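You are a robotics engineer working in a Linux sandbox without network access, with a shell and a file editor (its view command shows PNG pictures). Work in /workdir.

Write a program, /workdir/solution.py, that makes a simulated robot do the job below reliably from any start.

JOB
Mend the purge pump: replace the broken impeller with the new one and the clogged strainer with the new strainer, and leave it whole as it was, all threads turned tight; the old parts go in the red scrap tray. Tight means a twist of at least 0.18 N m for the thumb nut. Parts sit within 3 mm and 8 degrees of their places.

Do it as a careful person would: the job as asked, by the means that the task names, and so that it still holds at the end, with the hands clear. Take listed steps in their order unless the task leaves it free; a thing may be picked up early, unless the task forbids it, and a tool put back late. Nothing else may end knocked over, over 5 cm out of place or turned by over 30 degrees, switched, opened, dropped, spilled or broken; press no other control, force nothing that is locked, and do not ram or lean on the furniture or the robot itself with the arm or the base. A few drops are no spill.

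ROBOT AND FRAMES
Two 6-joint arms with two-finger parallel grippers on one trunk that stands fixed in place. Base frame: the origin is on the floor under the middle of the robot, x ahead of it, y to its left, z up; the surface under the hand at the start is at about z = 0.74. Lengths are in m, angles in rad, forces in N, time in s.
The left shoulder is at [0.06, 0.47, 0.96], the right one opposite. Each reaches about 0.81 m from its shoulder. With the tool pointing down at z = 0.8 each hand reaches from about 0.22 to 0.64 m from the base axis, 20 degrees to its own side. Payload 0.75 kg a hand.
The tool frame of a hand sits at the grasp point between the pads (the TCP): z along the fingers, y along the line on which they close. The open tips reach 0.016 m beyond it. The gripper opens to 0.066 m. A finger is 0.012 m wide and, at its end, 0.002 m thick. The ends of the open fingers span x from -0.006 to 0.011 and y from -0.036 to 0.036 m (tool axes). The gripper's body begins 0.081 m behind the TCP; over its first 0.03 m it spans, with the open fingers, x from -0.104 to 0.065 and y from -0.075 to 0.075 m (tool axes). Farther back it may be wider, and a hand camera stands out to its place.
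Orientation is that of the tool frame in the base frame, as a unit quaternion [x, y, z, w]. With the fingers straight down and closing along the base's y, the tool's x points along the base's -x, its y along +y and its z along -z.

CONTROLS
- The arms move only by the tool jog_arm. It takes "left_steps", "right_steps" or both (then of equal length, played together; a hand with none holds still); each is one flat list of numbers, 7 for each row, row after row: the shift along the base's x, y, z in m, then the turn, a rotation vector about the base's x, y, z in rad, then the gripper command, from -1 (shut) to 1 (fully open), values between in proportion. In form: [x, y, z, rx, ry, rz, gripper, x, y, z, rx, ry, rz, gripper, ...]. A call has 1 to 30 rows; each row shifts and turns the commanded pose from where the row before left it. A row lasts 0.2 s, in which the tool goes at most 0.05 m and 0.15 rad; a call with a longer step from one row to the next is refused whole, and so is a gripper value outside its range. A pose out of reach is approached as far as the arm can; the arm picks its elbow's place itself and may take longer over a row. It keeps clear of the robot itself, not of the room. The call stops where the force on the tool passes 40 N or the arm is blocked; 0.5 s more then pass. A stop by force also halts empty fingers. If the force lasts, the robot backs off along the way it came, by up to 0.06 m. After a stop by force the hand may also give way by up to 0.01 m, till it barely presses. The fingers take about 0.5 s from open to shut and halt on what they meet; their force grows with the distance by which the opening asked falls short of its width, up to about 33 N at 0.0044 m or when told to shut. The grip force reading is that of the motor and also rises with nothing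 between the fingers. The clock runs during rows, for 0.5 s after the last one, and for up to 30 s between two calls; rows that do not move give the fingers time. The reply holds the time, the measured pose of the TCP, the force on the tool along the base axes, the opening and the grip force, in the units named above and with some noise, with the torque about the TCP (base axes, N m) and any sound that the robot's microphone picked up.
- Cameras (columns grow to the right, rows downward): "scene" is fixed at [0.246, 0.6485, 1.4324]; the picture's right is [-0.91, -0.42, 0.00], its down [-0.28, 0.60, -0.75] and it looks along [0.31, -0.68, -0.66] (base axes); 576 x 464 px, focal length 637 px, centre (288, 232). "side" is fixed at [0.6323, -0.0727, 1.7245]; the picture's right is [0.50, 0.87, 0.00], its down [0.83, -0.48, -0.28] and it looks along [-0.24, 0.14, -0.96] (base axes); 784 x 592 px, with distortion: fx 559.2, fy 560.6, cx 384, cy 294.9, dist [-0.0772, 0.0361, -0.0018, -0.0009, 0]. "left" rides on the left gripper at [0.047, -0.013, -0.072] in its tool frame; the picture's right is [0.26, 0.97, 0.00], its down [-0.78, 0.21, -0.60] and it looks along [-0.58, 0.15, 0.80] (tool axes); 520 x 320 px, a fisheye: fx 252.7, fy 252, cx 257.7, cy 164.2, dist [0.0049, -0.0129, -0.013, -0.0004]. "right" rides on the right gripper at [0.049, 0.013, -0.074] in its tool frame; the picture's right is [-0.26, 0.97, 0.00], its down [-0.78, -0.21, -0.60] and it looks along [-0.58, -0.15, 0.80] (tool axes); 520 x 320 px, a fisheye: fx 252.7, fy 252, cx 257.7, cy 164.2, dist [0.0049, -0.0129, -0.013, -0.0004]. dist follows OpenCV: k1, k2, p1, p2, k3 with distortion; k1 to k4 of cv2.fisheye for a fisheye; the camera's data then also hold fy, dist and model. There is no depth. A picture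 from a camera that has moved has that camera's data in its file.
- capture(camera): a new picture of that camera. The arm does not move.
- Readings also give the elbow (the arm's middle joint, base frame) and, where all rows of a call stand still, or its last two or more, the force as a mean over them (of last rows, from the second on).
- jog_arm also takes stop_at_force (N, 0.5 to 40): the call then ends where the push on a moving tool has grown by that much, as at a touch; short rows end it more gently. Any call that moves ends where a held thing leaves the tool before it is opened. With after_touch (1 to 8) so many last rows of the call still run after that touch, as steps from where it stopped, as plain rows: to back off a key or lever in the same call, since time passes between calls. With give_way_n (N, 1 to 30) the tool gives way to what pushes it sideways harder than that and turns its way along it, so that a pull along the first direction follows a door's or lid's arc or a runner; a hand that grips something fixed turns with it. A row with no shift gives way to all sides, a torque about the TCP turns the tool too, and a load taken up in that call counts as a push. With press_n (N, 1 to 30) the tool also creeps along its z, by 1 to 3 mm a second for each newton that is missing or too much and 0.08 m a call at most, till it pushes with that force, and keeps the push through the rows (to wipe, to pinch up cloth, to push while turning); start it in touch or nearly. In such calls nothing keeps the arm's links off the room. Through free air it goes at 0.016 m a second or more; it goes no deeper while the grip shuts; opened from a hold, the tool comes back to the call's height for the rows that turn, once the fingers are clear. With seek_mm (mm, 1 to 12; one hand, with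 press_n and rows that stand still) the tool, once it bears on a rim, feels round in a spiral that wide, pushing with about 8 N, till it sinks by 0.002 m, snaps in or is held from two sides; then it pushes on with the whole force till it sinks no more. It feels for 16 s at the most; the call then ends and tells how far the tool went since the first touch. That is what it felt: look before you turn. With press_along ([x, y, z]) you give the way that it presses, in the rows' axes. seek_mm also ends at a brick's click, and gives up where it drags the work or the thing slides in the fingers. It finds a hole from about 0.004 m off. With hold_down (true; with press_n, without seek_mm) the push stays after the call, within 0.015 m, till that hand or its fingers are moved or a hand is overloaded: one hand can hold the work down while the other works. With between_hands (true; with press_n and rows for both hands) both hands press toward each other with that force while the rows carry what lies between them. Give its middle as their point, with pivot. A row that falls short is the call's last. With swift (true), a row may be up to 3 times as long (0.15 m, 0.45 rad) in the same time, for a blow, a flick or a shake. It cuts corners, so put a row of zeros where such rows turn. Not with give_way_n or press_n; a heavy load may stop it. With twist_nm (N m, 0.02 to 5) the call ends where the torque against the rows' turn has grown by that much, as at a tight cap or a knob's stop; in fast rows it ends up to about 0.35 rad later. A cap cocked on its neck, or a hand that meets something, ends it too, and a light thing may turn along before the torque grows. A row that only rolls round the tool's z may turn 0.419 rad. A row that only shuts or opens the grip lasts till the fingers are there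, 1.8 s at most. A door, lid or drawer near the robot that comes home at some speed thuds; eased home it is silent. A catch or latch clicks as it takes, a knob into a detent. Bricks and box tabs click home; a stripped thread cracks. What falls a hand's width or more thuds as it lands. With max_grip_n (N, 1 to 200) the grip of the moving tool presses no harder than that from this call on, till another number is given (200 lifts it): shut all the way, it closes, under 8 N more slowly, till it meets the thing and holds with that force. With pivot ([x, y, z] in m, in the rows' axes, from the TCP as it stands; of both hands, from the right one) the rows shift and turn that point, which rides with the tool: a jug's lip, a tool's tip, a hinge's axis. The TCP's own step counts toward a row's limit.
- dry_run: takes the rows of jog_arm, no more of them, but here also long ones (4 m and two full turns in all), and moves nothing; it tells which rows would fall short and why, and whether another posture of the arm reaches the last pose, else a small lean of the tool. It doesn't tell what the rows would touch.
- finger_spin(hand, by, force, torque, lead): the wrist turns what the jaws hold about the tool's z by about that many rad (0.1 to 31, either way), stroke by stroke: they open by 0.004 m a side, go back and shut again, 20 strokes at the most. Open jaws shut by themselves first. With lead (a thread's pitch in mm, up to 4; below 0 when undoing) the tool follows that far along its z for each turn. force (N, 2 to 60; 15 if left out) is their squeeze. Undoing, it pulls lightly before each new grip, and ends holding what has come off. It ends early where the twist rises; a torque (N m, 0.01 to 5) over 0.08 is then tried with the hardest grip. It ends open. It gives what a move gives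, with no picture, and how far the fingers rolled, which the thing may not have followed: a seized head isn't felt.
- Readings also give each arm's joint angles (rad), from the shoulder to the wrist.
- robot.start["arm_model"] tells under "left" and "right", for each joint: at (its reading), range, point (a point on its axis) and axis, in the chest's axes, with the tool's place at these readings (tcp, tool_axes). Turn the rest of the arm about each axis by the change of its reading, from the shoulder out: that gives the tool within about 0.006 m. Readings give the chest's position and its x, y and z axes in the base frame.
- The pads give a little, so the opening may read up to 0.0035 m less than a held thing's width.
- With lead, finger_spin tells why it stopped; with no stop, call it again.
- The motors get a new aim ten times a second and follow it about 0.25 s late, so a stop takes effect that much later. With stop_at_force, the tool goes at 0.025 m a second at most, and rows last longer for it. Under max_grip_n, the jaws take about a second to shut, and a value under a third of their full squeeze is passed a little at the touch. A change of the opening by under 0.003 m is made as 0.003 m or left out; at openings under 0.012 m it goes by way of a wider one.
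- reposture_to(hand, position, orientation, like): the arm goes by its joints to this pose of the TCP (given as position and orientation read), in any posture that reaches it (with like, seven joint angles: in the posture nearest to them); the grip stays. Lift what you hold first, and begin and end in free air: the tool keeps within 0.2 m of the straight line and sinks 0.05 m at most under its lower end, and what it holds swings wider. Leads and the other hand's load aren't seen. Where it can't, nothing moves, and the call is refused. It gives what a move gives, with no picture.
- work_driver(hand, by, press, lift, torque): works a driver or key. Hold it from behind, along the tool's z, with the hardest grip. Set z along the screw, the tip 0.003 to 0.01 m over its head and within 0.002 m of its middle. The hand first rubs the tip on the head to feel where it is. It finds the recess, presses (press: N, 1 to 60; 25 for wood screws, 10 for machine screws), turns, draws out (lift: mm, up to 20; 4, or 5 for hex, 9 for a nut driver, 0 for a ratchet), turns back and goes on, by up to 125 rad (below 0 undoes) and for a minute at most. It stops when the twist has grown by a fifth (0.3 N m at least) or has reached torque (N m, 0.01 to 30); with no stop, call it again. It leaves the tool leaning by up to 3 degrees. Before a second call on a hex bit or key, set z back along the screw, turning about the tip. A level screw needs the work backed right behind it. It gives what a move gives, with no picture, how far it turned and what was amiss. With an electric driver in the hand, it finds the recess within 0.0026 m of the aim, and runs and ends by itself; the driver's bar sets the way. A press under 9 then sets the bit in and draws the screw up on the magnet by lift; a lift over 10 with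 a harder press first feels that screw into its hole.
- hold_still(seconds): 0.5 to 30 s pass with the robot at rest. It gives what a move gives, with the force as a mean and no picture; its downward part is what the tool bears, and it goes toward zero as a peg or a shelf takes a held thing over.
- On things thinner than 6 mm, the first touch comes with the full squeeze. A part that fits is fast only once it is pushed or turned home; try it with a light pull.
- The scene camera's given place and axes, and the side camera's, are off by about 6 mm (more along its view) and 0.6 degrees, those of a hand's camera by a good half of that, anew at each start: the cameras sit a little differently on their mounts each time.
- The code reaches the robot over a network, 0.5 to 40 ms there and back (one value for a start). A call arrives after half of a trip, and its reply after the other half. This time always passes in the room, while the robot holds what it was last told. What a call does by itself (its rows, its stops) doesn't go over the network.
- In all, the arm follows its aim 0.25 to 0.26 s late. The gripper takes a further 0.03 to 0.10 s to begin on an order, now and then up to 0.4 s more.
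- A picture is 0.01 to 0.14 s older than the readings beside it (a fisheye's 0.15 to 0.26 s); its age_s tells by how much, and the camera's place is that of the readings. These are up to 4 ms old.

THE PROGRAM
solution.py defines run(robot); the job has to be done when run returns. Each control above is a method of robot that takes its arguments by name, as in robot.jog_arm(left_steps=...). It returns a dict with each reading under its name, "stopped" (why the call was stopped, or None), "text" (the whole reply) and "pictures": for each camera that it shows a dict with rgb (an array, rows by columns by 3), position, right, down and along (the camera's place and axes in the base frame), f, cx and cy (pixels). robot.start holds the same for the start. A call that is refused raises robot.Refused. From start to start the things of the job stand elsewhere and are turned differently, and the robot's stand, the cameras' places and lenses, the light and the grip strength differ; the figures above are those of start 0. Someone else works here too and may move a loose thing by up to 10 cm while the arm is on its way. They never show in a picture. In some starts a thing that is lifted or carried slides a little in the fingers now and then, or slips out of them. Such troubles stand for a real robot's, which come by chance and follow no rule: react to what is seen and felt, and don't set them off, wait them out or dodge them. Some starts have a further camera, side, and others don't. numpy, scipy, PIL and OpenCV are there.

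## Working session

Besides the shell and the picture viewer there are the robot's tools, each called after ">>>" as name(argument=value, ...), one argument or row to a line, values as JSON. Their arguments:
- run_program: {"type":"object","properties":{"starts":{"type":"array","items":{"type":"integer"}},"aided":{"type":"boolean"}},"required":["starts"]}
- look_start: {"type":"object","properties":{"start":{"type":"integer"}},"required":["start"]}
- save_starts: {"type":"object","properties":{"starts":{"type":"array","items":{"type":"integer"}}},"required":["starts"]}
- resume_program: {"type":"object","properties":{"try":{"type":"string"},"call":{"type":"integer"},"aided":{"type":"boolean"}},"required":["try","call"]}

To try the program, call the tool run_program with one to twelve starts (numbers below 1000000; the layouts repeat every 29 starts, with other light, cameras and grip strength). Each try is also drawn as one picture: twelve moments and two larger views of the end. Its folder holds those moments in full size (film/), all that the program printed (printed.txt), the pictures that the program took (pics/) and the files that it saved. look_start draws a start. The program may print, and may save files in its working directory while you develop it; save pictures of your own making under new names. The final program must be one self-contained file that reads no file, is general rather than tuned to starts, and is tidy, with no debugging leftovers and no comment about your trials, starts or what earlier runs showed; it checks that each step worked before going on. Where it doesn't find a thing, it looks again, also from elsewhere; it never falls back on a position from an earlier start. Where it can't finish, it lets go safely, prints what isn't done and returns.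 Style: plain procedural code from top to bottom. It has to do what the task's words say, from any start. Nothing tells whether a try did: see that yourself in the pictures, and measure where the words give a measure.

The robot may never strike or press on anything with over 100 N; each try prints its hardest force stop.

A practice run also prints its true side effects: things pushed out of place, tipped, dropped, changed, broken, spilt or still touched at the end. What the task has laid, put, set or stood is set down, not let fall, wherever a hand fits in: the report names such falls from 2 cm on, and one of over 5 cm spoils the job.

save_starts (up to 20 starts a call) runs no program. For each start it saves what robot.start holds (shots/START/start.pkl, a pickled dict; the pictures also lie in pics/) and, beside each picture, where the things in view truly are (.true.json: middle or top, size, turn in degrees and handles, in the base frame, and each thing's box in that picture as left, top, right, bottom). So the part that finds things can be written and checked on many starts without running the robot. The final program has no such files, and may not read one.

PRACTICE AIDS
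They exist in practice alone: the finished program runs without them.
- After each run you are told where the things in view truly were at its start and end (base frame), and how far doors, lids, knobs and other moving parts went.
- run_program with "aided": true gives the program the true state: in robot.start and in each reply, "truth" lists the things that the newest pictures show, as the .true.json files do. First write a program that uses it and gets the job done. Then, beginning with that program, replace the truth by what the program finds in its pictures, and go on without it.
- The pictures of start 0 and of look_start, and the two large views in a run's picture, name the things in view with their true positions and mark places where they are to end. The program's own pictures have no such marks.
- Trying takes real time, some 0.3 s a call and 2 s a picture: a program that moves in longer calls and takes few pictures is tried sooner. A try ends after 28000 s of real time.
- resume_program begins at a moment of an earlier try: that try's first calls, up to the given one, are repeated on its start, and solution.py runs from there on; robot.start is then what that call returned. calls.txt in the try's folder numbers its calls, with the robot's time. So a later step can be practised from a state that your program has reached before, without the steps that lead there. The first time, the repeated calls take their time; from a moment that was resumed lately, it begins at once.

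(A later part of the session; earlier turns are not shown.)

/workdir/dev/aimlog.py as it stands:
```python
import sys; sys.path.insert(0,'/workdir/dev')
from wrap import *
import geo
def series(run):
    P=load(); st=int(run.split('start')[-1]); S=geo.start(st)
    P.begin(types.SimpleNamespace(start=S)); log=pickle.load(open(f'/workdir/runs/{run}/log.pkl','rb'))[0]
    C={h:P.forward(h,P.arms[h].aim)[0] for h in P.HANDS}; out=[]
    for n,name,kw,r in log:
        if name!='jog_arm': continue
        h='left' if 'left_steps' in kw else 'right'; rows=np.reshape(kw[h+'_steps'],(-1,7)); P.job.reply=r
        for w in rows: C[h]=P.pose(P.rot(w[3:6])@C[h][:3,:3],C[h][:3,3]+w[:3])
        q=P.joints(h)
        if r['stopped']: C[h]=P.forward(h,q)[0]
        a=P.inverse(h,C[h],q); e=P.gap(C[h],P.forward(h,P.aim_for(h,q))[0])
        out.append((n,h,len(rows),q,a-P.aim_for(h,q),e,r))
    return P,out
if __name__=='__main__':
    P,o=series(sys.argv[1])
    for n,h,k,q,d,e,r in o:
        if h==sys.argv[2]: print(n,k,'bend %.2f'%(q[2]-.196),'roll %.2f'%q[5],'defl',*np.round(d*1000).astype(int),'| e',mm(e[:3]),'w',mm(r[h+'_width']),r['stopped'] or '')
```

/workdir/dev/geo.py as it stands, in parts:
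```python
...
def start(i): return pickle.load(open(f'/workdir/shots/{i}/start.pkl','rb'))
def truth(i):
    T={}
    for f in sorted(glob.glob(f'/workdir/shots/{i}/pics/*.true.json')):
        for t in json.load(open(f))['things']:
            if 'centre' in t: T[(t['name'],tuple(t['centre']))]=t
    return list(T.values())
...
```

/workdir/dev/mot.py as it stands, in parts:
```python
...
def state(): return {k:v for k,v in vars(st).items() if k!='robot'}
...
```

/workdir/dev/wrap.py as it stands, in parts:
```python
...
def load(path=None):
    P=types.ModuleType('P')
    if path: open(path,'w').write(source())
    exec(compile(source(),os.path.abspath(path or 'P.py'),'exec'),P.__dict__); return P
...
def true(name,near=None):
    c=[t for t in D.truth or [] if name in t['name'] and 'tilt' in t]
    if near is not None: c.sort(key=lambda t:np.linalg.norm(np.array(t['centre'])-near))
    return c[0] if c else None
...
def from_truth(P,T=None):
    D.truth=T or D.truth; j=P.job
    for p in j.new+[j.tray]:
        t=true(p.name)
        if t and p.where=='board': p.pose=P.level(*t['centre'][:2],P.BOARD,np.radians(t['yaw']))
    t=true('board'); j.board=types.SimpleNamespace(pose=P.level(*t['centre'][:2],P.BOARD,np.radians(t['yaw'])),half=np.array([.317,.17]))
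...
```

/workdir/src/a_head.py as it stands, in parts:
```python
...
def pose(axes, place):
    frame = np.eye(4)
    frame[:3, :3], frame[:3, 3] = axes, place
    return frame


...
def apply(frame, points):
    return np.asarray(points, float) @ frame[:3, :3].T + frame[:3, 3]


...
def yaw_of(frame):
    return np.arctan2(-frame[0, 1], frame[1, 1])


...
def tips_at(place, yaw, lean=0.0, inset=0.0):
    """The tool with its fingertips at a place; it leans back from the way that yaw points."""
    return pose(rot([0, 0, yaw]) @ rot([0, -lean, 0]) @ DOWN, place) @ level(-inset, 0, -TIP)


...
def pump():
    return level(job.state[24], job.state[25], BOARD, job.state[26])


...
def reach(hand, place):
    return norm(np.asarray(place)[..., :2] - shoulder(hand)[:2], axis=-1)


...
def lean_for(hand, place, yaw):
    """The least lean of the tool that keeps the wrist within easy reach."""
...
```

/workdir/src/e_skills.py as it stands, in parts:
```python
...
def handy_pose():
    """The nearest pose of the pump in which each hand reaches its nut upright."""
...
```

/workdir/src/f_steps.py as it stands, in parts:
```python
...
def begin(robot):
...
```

View /workdir/v/hs.png

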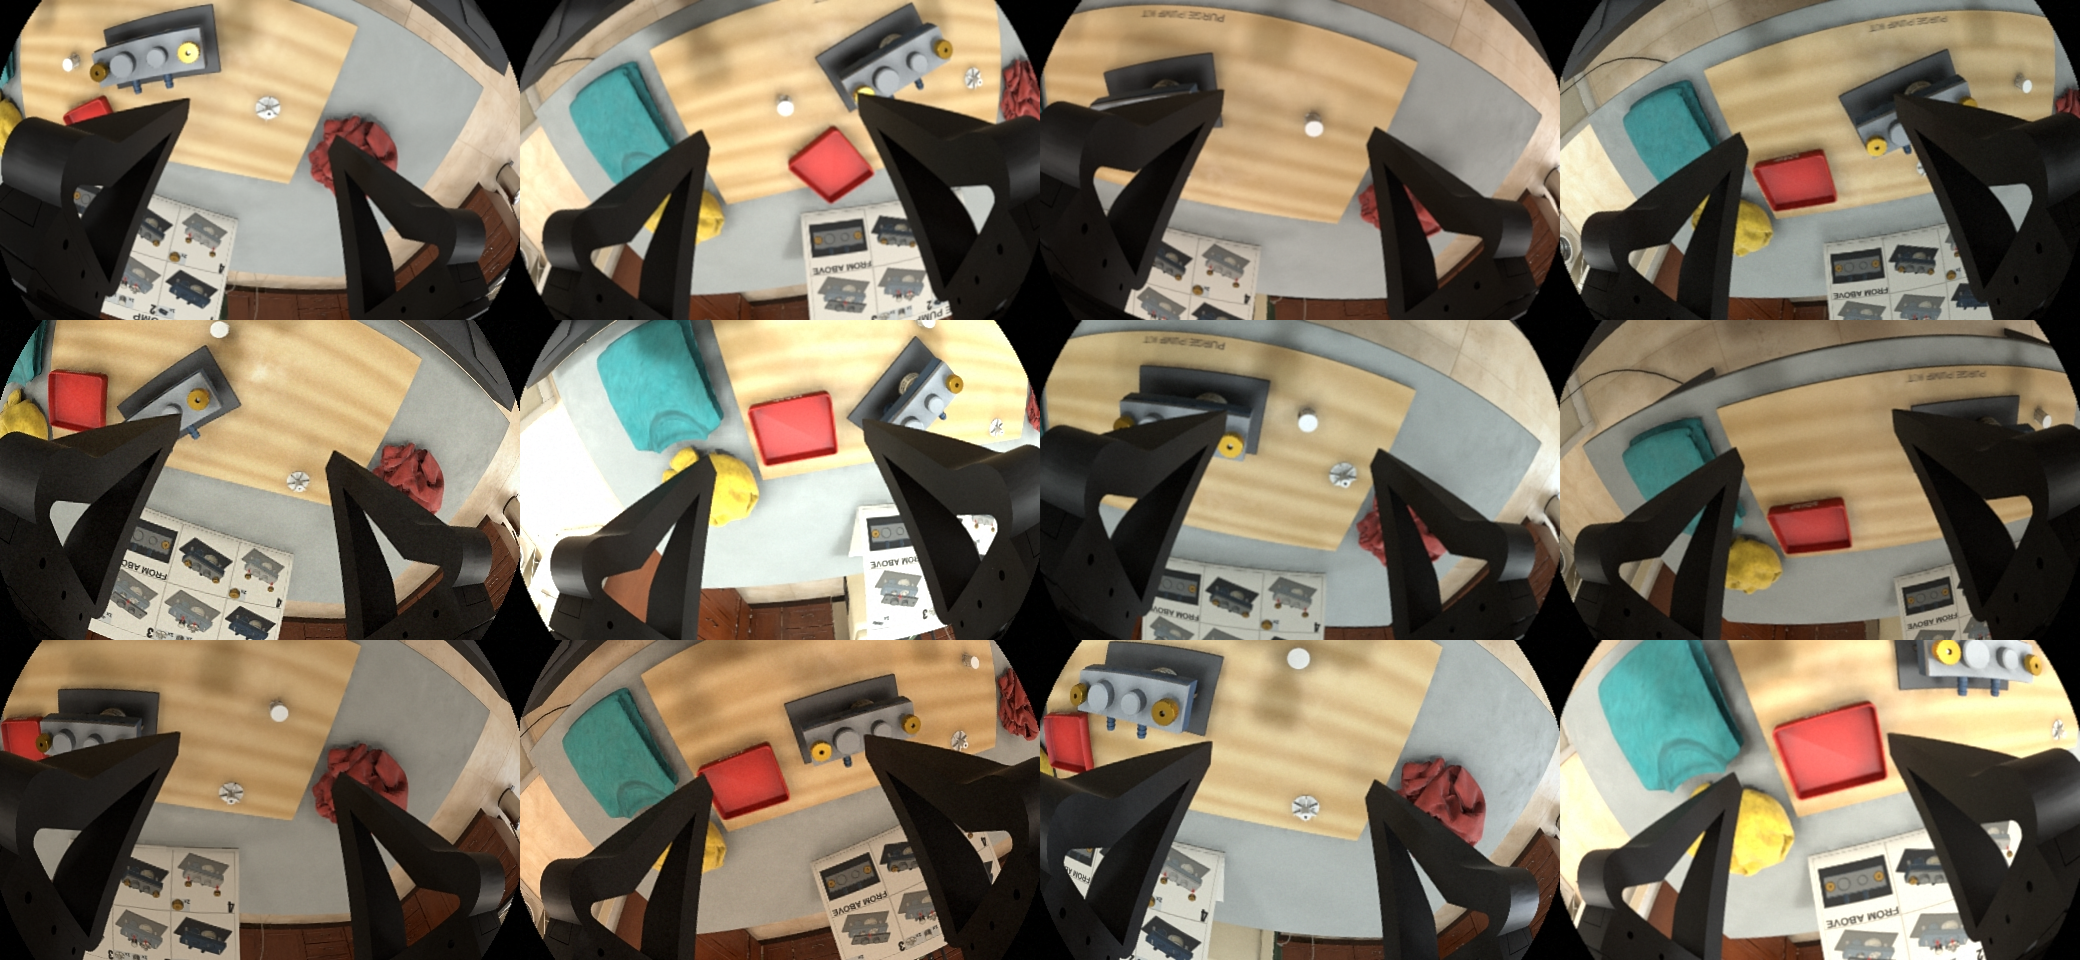

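```bash
cd /workdir; grep -vE " fit " runs/014_start27/out.txt | sed -n '/MARK onright/,/MARK tight/p' | cut -c1-150 | awk 'NR<12 || NR>28' ; echo; grep -vE " fit " runs/014_start27/out.txt | sed -n '/MARK tight/,$p' | cut -c1-130 | tail -42
```

```text
MARK onright 304 t 467.2 | body 404 -22 793 y-89 t0; new impel 514 197 762 y-127 t0; new strai 352 234 763 y29 t0; pump cove 405 -21 826 y-89 t0; thum
  305 first foot 0.2 3.7 2.3 tilt -42.1 29.8 yaw 0 defl 3 7 14 8 -1 -29 w 22.9 Fz 1.7 M 0.1
  309 nut tip 62.8 12.2 83.9 defl 5 -2 2 6 -7 -7 w 33.6 Fz 2.1 M 0.11 rise 6.0 seen 3.4
    true 399 -95 838 y-17 t0
  314 stroke tip 64.9 0.9 89.5 defl -1 -9 7 4 1 -4 w 24.4 Fz -0.8 M 0.08
  317 stroke tip 65.8 0.1 88.9 defl -1 -8 3 4 1 2 w 24.9 Fz 0.2 M 0.0
  320 stroke tip 66.0 0.4 88.3 defl -1 -8 1 6 4 3 w 24.9 Fz 0.4 M 0.0
  323 nut tip 65.8 0.6 88.2 defl -1 -8 1 6 4 8 w 33.9 Fz -2.9 M 0.0 rise 3.8 seen 3.9
    true 399 -94 837 y32 t0
  325 stroke tip 65.3 1.1 89.9 defl -1 -6 3 6 3 -4 w 24.4 Fz -1.3 M 0.08
  328 stroke tip 64.9 1.5 90.0 defl -1 -8 7 6 1 3 w 24.9 Fz 0.9 M 0.0
  428 nut tip 66.1 0.9 84.7 defl 0 -3 9 4 0 14 w 33.6 Fz 0.0 M 0.02 rise 0.0 seen 0.3
    true 400 -92 833 y-45 t0
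  468 met tip 64.7 1.4 85.0 defl -2 -5 5 7 2 -12 w 24.9 Fz 1.2 M 0.18 0.344
  469 tight  defl -2 -5 5 7 2 -15 w 24.9 Fz 0.8 M 0.26 0.307
  471 tight  defl -2 -5 5 7 0 -5 w 24.9 Fz 0.3 M 0.23 0.257 -91 832 y36 t0 402 -25 793 y-91 t0
  472 tight  defl -2 -5 5 7 0 -8 w 24.6 Fz -0.2 M 0.06 0.22
  474 tight  defl -2 -5 5 5 0 -4 w 24.4 Fz 0.3 M 0.16 0.176 -91 832 y35 t0 402 -25 793 y-91 t0
  475 tight  defl -2 -5 5 5 0 -13 w 24.4 Fz -0.4 M 0.21 0.145
  477 tight  defl -2 -5 5 5 0 -21 w 24.4 Fz -1.0 M 0.24 0.113 -91 832 y35 t0 402 -25 793 y-91 t0
  478 tight  defl -2 -5 5 5 0 -27 w 24.4 Fz -0.2 M 0.28 0.079
  480 tight  defl -2 -5 5 5 0 -25 w 24.4 Fz -0.1 M 0.3 0.037 -91 832 y33 t0 402 -25 793 y-91 t0
  481 tight  defl -2 -7 5 5 -2 -26 w 24.4 Fz -0.8 M 0.39 -0.002
  483 tight  defl -2 -7 5 5 -2 -28 w 24.4 Fz 0.0 M 0.42 -0.04 -91 832 y30 t0 402 -25 793 y-91 t0
  487 nut tip 66.2 0.6 85.6 defl 0 0 5 2 -5 6 w 34.2 Fz -0.3 M -0.07 rise 0.0 seen 0.2
MARK tight 494 t 665.0 | body 402 -25 793 y-91 t0; new impel 513 197 762 y-127 t0; new strai 352 234 763 y29 t0; pump cove 402 -25 826 y-91 t0; thumb 

  602 stroke tip -67.5 1.2 84.6 defl 2 2 -7 3 8 -9 w 24.9 Fz -0.5 M 0.01
  605 nut tip -66.8 0.4 84.9 defl 2 3 -7 2 4 8 w 33.9 Fz -0.9 M 0.0 rise 1.1 seen 1.1
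    true 394 49 833 y-76 t0
  613 met tip -67.1 0.5 84.6 defl 2 3 -9 3 6 -13 w 24.4 Fz 0.3 M 0.03 -0.775
  614 tight  defl 2 3 -9 3 6 -4 w 24.4 Fz 0.2 M 0.01 -0.824
  616 tight  defl 2 3 -11 3 8 -4 w 24.4 Fz -0.7 M 0.0 -0.864 9 833 y-141 t0 397 -17 793 y-88 t0
  617 tight  defl 2 3 -11 3 8 -4 w 24.4 Fz 0.1 M 0.02 -0.904
  619 tight  defl 2 5 -11 2 10 -11 w 24.4 Fz 3.3 M -0.01 -0.937 9 833 y-146 t0 397 -17 793 y-88 t0
  620 tight  defl 3 5 -13 0 10 -7 w 24.4 Fz 1.7 M -0.01 -0.981
  622 tight  defl 2 5 -13 2 10 -12 w 24.4 Fz 0.6 M 0.05 -1.016 9 833 y-150 t0 397 -17 793 y-88 t0
  623 tight  defl 2 5 -13 2 10 -9 w 24.4 Fz -0.7 M 0.06 -1.059
  625 tight  defl 2 5 -13 0 10 -7 w 24.4 Fz -0.4 M 0.03 -1.101 9 833 y-155 t0 397 -17 793 y-88 t0
  626 tight  defl 2 5 -13 0 10 -7 w 24.4 Fz 0.5 M 0.03 -1.141
  628 tight  defl 3 5 -13 0 10 -8 w 24.4 Fz -0.7 M 0.01 -1.18 9 833 y-160 t0 397 -17 793 y-88 t0
  629 tight  defl 2 5 -13 0 8 -5 w 24.4 Fz -3.1 M 0.02 -1.223
  631 tight  defl 2 5 -13 0 4 -6 w 24.4 Fz -0.2 M 0.0 -1.262 9 833 y-165 t0 396 -17 793 y-87 t0
  632 tight  defl 2 5 -13 0 4 -8 w 24.4 Fz 0.6 M 0.01 -1.3
  634 tight  defl 2 5 -13 0 6 -4 w 24.4 Fz 0.1 M 0.04 -1.344 9 833 y-169 t0 396 -17 793 y-87 t0
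  635 tight  defl 2 5 -13 0 6 -2 w 24.4 Fz -0.7 M 0.0 -1.386
  637 tight  defl 2 5 -13 0 6 -7 w 24.4 Fz -0.4 M -0.02 -1.421 9 833 y-174 t0 396 -17 793 y-87 t0
  638 tight  defl 2 5 -13 0 6 -5 w 24.4 Fz -0.5 M 0.02 -1.463
  640 tight  defl 2 5 -13 0 6 -7 w 24.4 Fz 0.5 M -0.01 -1.501 9 833 y-178 t0 396 -17 793 y-87 t0
  641 tight  defl 2 5 -13 0 8 -9 w 24.4 Fz 0.0 M 0.01 -1.539
  643 tight  defl 2 5 -13 0 8 -10 w 24.4 Fz 0.3 M 0.0 -1.578 49 833 y177 t0 396 -17 793 y-87 t0
  644 tight  defl 2 5 -13 0 8 -8 w 24.4 Fz 0.9 M 0.02 -1.62
  646 tight  defl 2 5 -13 0 8 -8 w 24.4 Fz 0.0 M 0.0 -1.66 49 833 y172 t0 396 -17 793 y-87 t0
  647 tight  defl 2 5 -13 0 6 -8 w 24.4 Fz -0.1 M 0.02 -1.7
  649 tight  defl 2 5 -13 -2 6 -6 w 24.4 Fz -0.3 M 0.03 -1.742 49 833 y167 t0 396 -16 793 y-87 t0
  662 met tip -66.1 -2.6 86.7 defl -2 9 -13 -2 4 -14 w 24.9 Fz -0.1 M 0.1 -1.375
  663 tight  defl -2 9 -13 -2 4 -19 w 24.9 Fz -0.1 M 0.12 -1.41
  665 tight  defl -2 9 -13 -2 4 -20 w 24.9 Fz -0.1 M 0.2 -1.449  50 832 y68 t0 396 -16 793 y-87 t0
  666 tight  defl -2 9 -13 -2 3 -25 w 24.9 Fz 0.4 M 0.17 -1.484
  668 tight  defl -2 9 -11 -2 3 -24 w 24.9 Fz 0.1 M 0.22 -1.525  50 832 y64 t0 396 -16 793 y-87 t0
  669 tight  defl -2 9 -11 -2 3 -25 w 24.9 Fz 0.4 M 0.26 -1.564
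  671 tight  defl -2 9 -11 -2 1 -30 w 24.9 Fz -0.2 M 0.25 -1.599  50 832 y60 t0 396 -16 793 y-87 t0
  672 tight  defl 0 9 -11 -4 1 -30 w 24.9 Fz -0.1 M 0.17 -1.639
  674 tight  defl 0 9 -11 -4 1 -39 w 24.9 Fz 1.1 M 0.37 -1.67  50 832 y56 t0 396 -16 793 y-87 t0
  675 tight  defl 0 7 -9 -4 -1 -40 w 24.9 Fz 0.1 M 0.36 -1.709
  677 tight  defl 0 7 -9 -4 -1 -45 w 24.9 Fz 0.8 M 0.38 -1.744  50 832 y52 t0 396 -16 793 y-87 t0
  681 nut tip -66.0 -0.7 85.7 defl 0 0 -5 -1 4 8 w 33.9 Fz -0.9 M -0.03 rise 0.8 seen 0.7
MARK end 685 t 865.7 | body 396 -16 793 y-87 t0; new impel 514 197 762 y-127 t0; new strai 353 235 763 y29 t0; pump cove 395 -16 8
real 2702 cpu 27
```

```bash
cd /workdir; for s in 1 6 10; do echo == $s; grep -B9 "  ! " runs/014_start$s/out.txt | grep -v "fit " | cut -c1-150; python3 dev/aimlog.py 014_start$s right | tail -3 | cut -c1-150; done; python3 - <<'E'
import pickle,numpy as np
for s in (1,3,6,10,20,27):
    log=pickle.load(open(f'/workdir/runs/014_start{s}/log.pkl','rb'))[0]
    print(s,[max(r[h+'_gripper_force'] for n,_,kw,r in log) for h in ('left','right')], log[-1][3]['right_wrist_force'], log[-1][3]['right_ft_torque'])
E
grep -A3 -B6 "MARK onleft" runs/014_start27/out.txt | grep -v " fit " | cut -c1-150
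```

```text
== 1
  313 hover foot -0.1 -2.2 17.1 tilt 9.4 -8.2 yaw 0 defl 0 0 -8 -2 -2 -6 w 24.3 Fz -1.1 M -0.03
  314 press foot 0.3 -1.1 11.6 tilt 9.8 -11.4 yaw 0 defl 1 24 -6 -4 -5 -10 w 24.3 Fz 1.4 M -0.01
  315 press foot -0.6 -0.5 9.1 tilt 11.2 -14.2 yaw 0 defl -1 24 -3 2 -5 0 w 24.3 Fz 2.6 M -0.02
  316 press foot 0.1 -0.5 6.9 tilt 9.9 -12.6 yaw 0 defl 1 23 0 -4 -9 -9 w 24.3 Fz 1.7 M -0.08
  317 press foot -0.4 -0.3 5.5 tilt 10.3 -15.5 yaw 0 defl -1 25 -5 3 -2 0 w 24.4 Fz 1.3 M 0.01
  318 seen foot 0.3 -0.2 6.2 tilt 8.1 -10.9 yaw 0 defl -1 25 -5 3 -2 0 w 24.4 Fz 1.3 M 0.01
MARK onright 318 t 476.4 | body 370 5 793 y-51 t0; new impel 424 198 762 y-109 t0; new strai 370 170 763 y-175 t0; pump cove 370 4 826 y-51 t0; thumb 
  ! 319 stopped in row 6 (right hand): the held thing left the tool; the commanded pose is now the measured one ['stopped in row 6 (right hand): the h
316 3 bend 0.83 roll 0.58 defl 1 23 0 -4 -9 -9 | e -0.1 -0.4 -12.4 w 24.3 
317 3 bend 0.84 roll 0.58 defl -1 25 -5 3 -2 0 | e -0.4 -0.4 -12.0 w 24.4 
319 10 bend 0.83 roll 2.25 defl 0 23 6 0 0 0 | e -2.6 -2.8 -14.2 w 0.0 stopped in row 6 (right hand): the held thing left the tool; the commanded pose
== 6
  283 hover foot 0.5 0.2 18.0 tilt -9.3 1.9 yaw 0 defl 0 0 0 1 0 -2 w 24.8 Fz -1.7 M 0.01
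  284 press foot 0.0 -0.7 7.2 tilt -16.4 11.6 yaw 0 defl 0 11 2 -1 -4 0 w 24.8 Fz 0.8 M 0.04
  285 press foot 0.4 0.3 5.1 tilt -17.2 12.1 yaw 0 defl 2 21 0 -5 -6 -3 w 24.8 Fz 9.6 M -0.02
  286 press foot 0.3 0.1 5.1 tilt -15.8 14.6 yaw 0 defl 1 21 0 1 -6 -2 w 24.8 Fz 8.5 M 0.02
  287 seen foot -0.2 0.4 5.5 tilt -8.7 8.6 yaw 0 defl 1 21 0 1 -6 -2 w 24.8 Fz 8.5 M 0.02
MARK onright 287 t 446.0 | body 416 -13 793 y-101 t0; new impel 466 199 762 y-133 t0; new strai 303 188 763 y35 t0; pump cove 416 -12 826 y-101 t0; th
  ! 288 stopped in row 6 (right hand): the held thing left the tool; the commanded pose is now the measured one ['stopped in row 6 (right hand): the h
285 3 bend 1.02 roll -0.42 defl 2 21 0 -5 -6 -3 | e -0.7 -0.6 -11.1 w 24.8 
286 2 bend 1.02 roll -0.42 defl 1 21 0 1 -6 -2 | e -1.1 -0.1 -11.0 w 24.8 
288 10 bend 1.02 roll 1.13 defl 0 22 6 0 0 0 | e -2.6 -2.8 -12.9 w 0.0 stopped in row 6 (right hand): the held thing left the tool; the commanded pose
== 10
  264 hover foot 0.4 0.1 18.5 tilt -11.7 11.7 yaw 0 defl 0 -9 14 2 -13 1 w 24.4 Fz -2.3 M 0.0
  265 press foot -0.2 0.8 8.5 tilt -15.0 15.5 yaw 0 defl 0 15 2 3 0 0 w 24.4 Fz 1.5 M 0.0
  266 press foot 0.6 -0.2 5.0 tilt -21.5 23.1 yaw 0 defl 0 19 3 3 -9 0 w 24.4 Fz 7.3 M -0.03
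  267 press foot 0.2 0.2 5.6 tilt -20.2 21.6 yaw 0 defl 0 21 2 3 -6 0 w 24.4 Fz 7.1 M -0.01
  268 seen foot 0.1 0.2 5.7 tilt -8.2 3.6 yaw 0 defl 0 21 2 3 -6 0 w 24.4 Fz 7.1 M -0.01
MARK onright 268 t 406.9 | body 422 -1 793 y-83 t0; new impel 513 152 762 y-34 t0; new strai 370 146 763 y112 t0; pump cove 422 0 826 y-83 t0; thumb n
  ! 269 stopped in row 7 (right hand): the held thing left the tool; the commanded pose is now the measured one ['stopped in row 7 (right hand): the h
266 3 bend 0.70 roll -0.03 defl 0 19 3 3 -9 0 | e -1.1 -0.2 -11.4 w 24.4 
267 2 bend 0.70 roll -0.03 defl 0 21 2 3 -6 0 | e -1.4 -0.5 -12.5 w 24.4 
269 10 bend 0.69 roll 1.44 defl 0 23 6 0 0 0 | e -2.6 -2.7 -14.6 w 0.0 stopped in row 7 (right hand): the held thing left the tool; the commanded pose
1 [33.6, 33.7] [-4.0, -3.0, -0.2] [0.1, -0.17, 0.02]
3 [33.7, 33.5] [0.7, 1.5, 1.0] [-0.17, 0.13, 0.0]
6 [33.4, 33.4] [2.9, 2.5, 1.1] [-0.14, 0.07, 0.0]
10 [33.6, 33.7] [2.0, 1.5, 0.0] [-0.11, 0.03, -0.01]
20 [33.5, 33.7] [-0.9, -5.6, -0.6] [-0.12, 0.06, -0.11]
27 [33.6, 34.1] [0.3, -1.0, -0.4] [0.02, -0.02, -0.01]
  514 press foot 0.4 0.0 10.5 tilt -7.5 6.2 yaw 0 defl 0 26 -12 -1 10 2 w 24.6 Fz 3.2 M 0.0
  515 press foot 0.4 -0.0 5.8 tilt -6.7 6.8 yaw 0 defl 0 21 -5 -3 3 2 w 24.6 Fz 5.9 M 0.0
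  516 press foot 0.6 0.2 5.2 tilt -8.3 5.5 yaw 0 defl 0 23 -2 -3 -1 0 w 24.6 Fz 11.2 M -0.03
  517 seen foot 0.2 -0.0 6.6 tilt -4.0 5.1 yaw 0 defl 0 23 -2 -3 -1 0 w 24.6 Fz 11.2 M -0.03
MARK onleft 517 t 692.5 | body 402 -25 793 y-91 t0; new impel 513 197 762 y-127 t0; new strai 352 234 763 y29 t0; pump cove 402 -25 826 y-91 t0; thumb
  518 first foot 0.9 1.5 5.8 tilt -35.6 -1.6 yaw 0 defl 4 22 0 -1 6 -7 w 24.4 Fz 2.9 M 0.02
```

```bash
cd /workdir; python3 - <<'E'
import json,glob
for f in sorted(glob.glob('/workdir/shots/3/pics/*.true.json'))[3:]:
    d=json.load(open(f)); print(f,d.keys())
    for t in d['things']:
        if 'shirt' not in t['name'] and 'top' not in t['name']: print(t)
E
cat > dev/plan.py <<'E'
import sys; sys.path.insert(0,'/workdir/dev')
from wrap import *
import geo
P=load()
for i in range(29):
    S=geo.start(i); P.begin(types.SimpleNamespace(start=S)); j=P.job; from_truth(P,geo.truth(i)); b=true('body'); j.state[24:]=*b['centre'][:2],np.radians(b['yaw'])
    g=P.handy_pose(); d=P.gap(g,P.pump()); j.state[24:]+=d[[0,1,5]]
    s='%2d yaw %4d shift %4d %4d %4d |'%(i,b['yaw'],*(d[[0,1]]*1000),np.degrees(d[5]))
    for h in P.HANDS:
        pl=P.apply(g,j.domes[h].seat); y=P.yaw_of(g)+np.pi/2; l=P.lean_for(h,pl,y)
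        s+=' nut %.3f dome %.3f lean %.2f wr %.3f |'%(P.reach(h,P.apply(g,j.nuts[h].seat)),P.reach(h,pl),l,P.reach(h,P.apply(P.tips_at(pl,y,l),[0,0,-.2])))
    for p in j.new+[j.tray]: s+=' %.2f %.2f;'%tuple(P.reach(h,p.pose[:3,3]) for h in P.HANDS)
    print(s)
E
python3 dev/plan.py
```

```text
/workdir/shots/3/pics/000_side.true.json dict_keys(['time_s', 'things'])
{'name': 'purge pump body', 'centre': [0.388, 0.005, 0.793], 'size': [0.184, 0.11, 0.088], 'yaw': -72.0, 'tilt': 0, 'foot_top_z': [0.749, 0.837], 'box': [382, 257, 516, 381]}
{'name': 'new impeller', 'centre': [0.521, 0.227, 0.762], 'size': [0.042, 0.042, 0.026], 'yaw': -70.0, 'tilt': 0, 'foot_top_z': [0.749, 0.775], 'box': [437, 474, 467, 505]}
{'name': 'new strainer', 'centre': [0.373, 0.224, 0.763], 'size': [0.024, 0.024, 0.028], 'yaw': 51.0, 'tilt': 0, 'foot_top_z': [0.749, 0.777], 'box': [528, 424, 548, 443]}
{'name': 'pump cover', 'centre': [0.388, 0.005, 0.826], 'size': [0.16, 0.054, 0.023], 'yaw': -72.0, 'tilt': 0, 'foot_top_z': [0.815, 0.838], 'box': [400, 256, 508, 352]}
{'name': 'thumb nut', 'centre': [0.368, 0.068, 0.832], 'size': [0.026, 0.026, 0.019], 'yaw': -72.0, 'tilt': 0, 'foot_top_z': [0.823, 0.842], 'box': [480, 318, 500, 338]}
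{'name': 'thumb nut', 'centre': [0.407, -0.058, 0.832], 'size': [0.026, 0.026, 0.019], 'yaw': -72.0, 'tilt': 0, 'foot_top_z': [0.823, 0.842], 'box': [411, 260, 430, 280]}
{'name': 'red scrap tray', 'top': [0.5, -0.205, 0.753], 'size': [0.12, 0.1], 'yaw': -90.0}
{'name': 'purge pump parts board', 'centre': [0.43, 0.03, 0.744], 'size': [0.634, 0.34, 0.009], 'yaw': -90.0, 'tilt': 0, 'foot_top_z': [0.74, 0.749], 'box': [247, 147, 646, 596]}
{'name': 'red scrap tray', 'centre': [0.5, -0.205, 0.761], 'size': [0.13, 0.11, 0.025], 'yaw': -90.0, 'tilt': 0, 'foot_top_z': [0.749, 0.774], 'box': [274, 195, 369, 291]}
 0 yaw  -70 shift    0    0    0 | nut 0.498 dome 0.541 lean 0.00 wr 0.541 | nut 0.535 dome 0.555 lean 0.06 wr 0.545 | 0.47 0.77; 0.72 0.47; 0.76 0.61;
 1 yaw  -51 shift  -44  -59    0 | nut 0.494 dome 0.538 lean 0.00 wr 0.538 | nut 0.552 dome 0.560 lean 0.08 wr 0.544 | 0.46 0.83; 0.43 0.78; 0.76 0.54;
 2 yaw  -76 shift    0    5    0 | nut 0.551 dome 0.594 lean 0.68 wr 0.575 | nut 0.452 dome 0.473 lean 0.00 wr 0.473 | 0.62 0.65; 0.48 0.65; 0.75 0.58;
 3 yaw  -72 shift    0    0    0 | nut 0.506 dome 0.548 lean 0.06 wr 0.544 | nut 0.540 dome 0.560 lean 0.10 wr 0.543 | 0.52 0.84; 0.40 0.76; 0.81 0.51;
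 4 yaw  -97 shift    0    0    0 | nut 0.536 dome 0.567 lean 0.16 wr 0.544 | nut 0.517 dome 0.548 lean 0.04 wr 0.544 | 0.54 0.86; 0.40 0.71; 0.81 0.51;
 5 yaw  -96 shift  -24  -39    0 | nut 0.474 dome 0.505 lean 0.00 wr 0.505 | nut 0.551 dome 0.584 lean 0.48 wr 0.548 | 0.56 0.82; 0.38 0.79; 0.76 0.54;
 6 yaw  -99 shift  -34   45    0 | nut 0.552 dome 0.581 lean 0.24 wr 0.544 | nut 0.521 dome 0.553 lean 0.08 wr 0.545 | 0.54 0.76; 0.42 0.67; 0.89 0.47;
 7 yaw  -94 shift  -34  -14    0 | nut 0.509 dome 0.540 lean 0.00 wr 0.540 | nut 0.552 dome 0.583 lean 0.40 wr 0.544 | 0.62 0.78; 0.40 0.83; 0.76 0.54;
 8 yaw  -95 shift  -24   25    0 | nut 0.550 dome 0.580 lean 0.26 wr 0.542 | nut 0.550 dome 0.580 lean 0.32 wr 0.544 | 0.67 0.80; 0.44 0.79; 0.83 0.56;
 9 yaw  -76 shift  -14   25    0 | nut 0.551 dome 0.591 lean 0.54 wr 0.556 | nut 0.544 dome 0.564 lean 0.12 wr 0.543 | 0.71 0.69; 0.47 0.75; 0.88 0.53;
10 yaw  -83 shift    0    0    0 | nut 0.536 dome 0.573 lean 0.28 wr 0.544 | nut 0.547 dome 0.572 lean 0.18 wr 0.544 | 0.55 0.77; 0.45 0.69; 0.81 0.51;
11 yaw  -71 shift    0    0    0 | nut 0.522 dome 0.563 lean 0.36 wr 0.545 | nut 0.549 dome 0.568 lean 0.14 wr 0.543 | 0.65 0.73; 0.44 0.73; 0.85 0.49;
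12 yaw  -46 shift  -44  -44    0 | nut 0.511 dome 0.554 lean 0.68 wr 0.594 | nut 0.551 dome 0.556 lean 0.06 wr 0.543 | 0.49 0.87; 0.46 0.60; 0.74 0.50;
13 yaw  -84 shift  -34   15    0 | nut 0.551 dome 0.587 lean 0.42 wr 0.545 | nut 0.545 dome 0.570 lean 0.18 wr 0.542 | 0.58 0.75; 0.46 0.70; 0.81 0.51;
14 yaw  -89 shift    0    0    0 | nut 0.486 dome 0.521 lean 0.00 wr 0.521 | nut 0.539 dome 0.569 lean 0.22 wr 0.544 | 0.61 0.68; 0.39 0.74; 0.77 0.54;
15 yaw  -81 shift   -9   -4    0 | nut 0.552 dome 0.590 lean 0.48 wr 0.547 | nut 0.552 dome 0.575 lean 0.20 wr 0.542 | 0.61 0.82; 0.43 0.70; 0.87 0.54;
16 yaw -114 shift    0    0    0 | nut 0.545 dome 0.563 lean 0.10 wr 0.544 | nut 0.529 dome 0.565 lean 0.52 wr 0.552 | 0.68 0.71; 0.42 0.74; 0.81 0.51;
17 yaw  -86 shift  -24   25    0 | nut 0.551 dome 0.587 lean 0.40 wr 0.545 | nut 0.533 dome 0.559 lean 0.10 wr 0.544 | 0.48 0.80; 0.45 0.73; 0.85 0.49;
18 yaw -120 shift  -44   50    8 | nut 0.551 dome 0.573 lean 0.16 wr 0.544 | nut 0.505 dome 0.540 lean 0.00 wr 0.540 | 0.54 0.83; 0.55 0.71; 0.88 0.54;
19 yaw  -80 shift    0    0    0 | nut 0.550 dome 0.593 lean 0.66 wr 0.572 | nut 0.415 dome 0.439 lean 0.00 wr 0.439 | 0.56 0.71; 0.52 0.60; 0.69 0.59;
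20 yaw  -89 shift  -44  -49    0 | nut 0.527 dome 0.560 lean 0.12 wr 0.545 | nut 0.551 dome 0.579 lean 0.28 wr 0.543 | 0.49 0.89; 0.46 0.78; 0.86 0.60;
21 yaw  -90 shift  -54  -24    0 | nut 0.526 dome 0.559 lean 0.12 wr 0.543 | nut 0.551 dome 0.580 lean 0.30 wr 0.543 | 0.60 0.90; 0.50 0.76; 0.79 0.58;
22 yaw  -92 shift   -4  -14    0 | nut 0.548 dome 0.580 lean 0.26 wr 0.544 | nut 0.552 dome 0.581 lean 0.30 wr 0.544 | 0.61 0.82; 0.40 0.78; 0.81 0.51;
23 yaw  -64 shift  -59  -54    0 | nut 0.536 dome 0.579 lean 0.64 wr 0.570 | nut 0.551 dome 0.565 lean 0.12 wr 0.541 | 0.56 0.90; 0.42 0.74; 0.83 0.56;
24 yaw  -52 shift    0    0    0 | nut 0.498 dome 0.542 lean 0.00 wr 0.542 | nut 0.552 dome 0.560 lean 0.08 wr 0.544 | 0.48 0.75; 0.41 0.79; 0.80 0.51;
25 yaw  -53 shift   -4   -4    0 | nut 0.530 dome 0.574 lean 0.68 wr 0.595 | nut 0.551 dome 0.558 lean 0.08 wr 0.542 | 0.65 0.73; 0.46 0.73; 0.85 0.49;
26 yaw  -56 shift  -34   -9    0 | nut 0.531 dome 0.575 lean 0.68 wr 0.588 | nut 0.551 dome 0.560 lean 0.08 wr 0.543 | 0.63 0.77; 0.43 0.70; 0.80 0.50;
27 yaw  -90 shift  -60   70    0 | nut 0.551 dome 0.587 lean 0.40 wr 0.544 | nut 0.494 dome 0.522 lean 0.00 wr 0.522 | 0.61 0.77; 0.46 0.71; 0.89 0.47;
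28 yaw  -74 shift  -54  -49    0 | nut 0.532 dome 0.573 lean 0.46 wr 0.545 | nut 0.550 dome 0.570 lean 0.16 wr 0.542 | 0.40 0.81; 0.43 0.70; 0.81 0.51;
```

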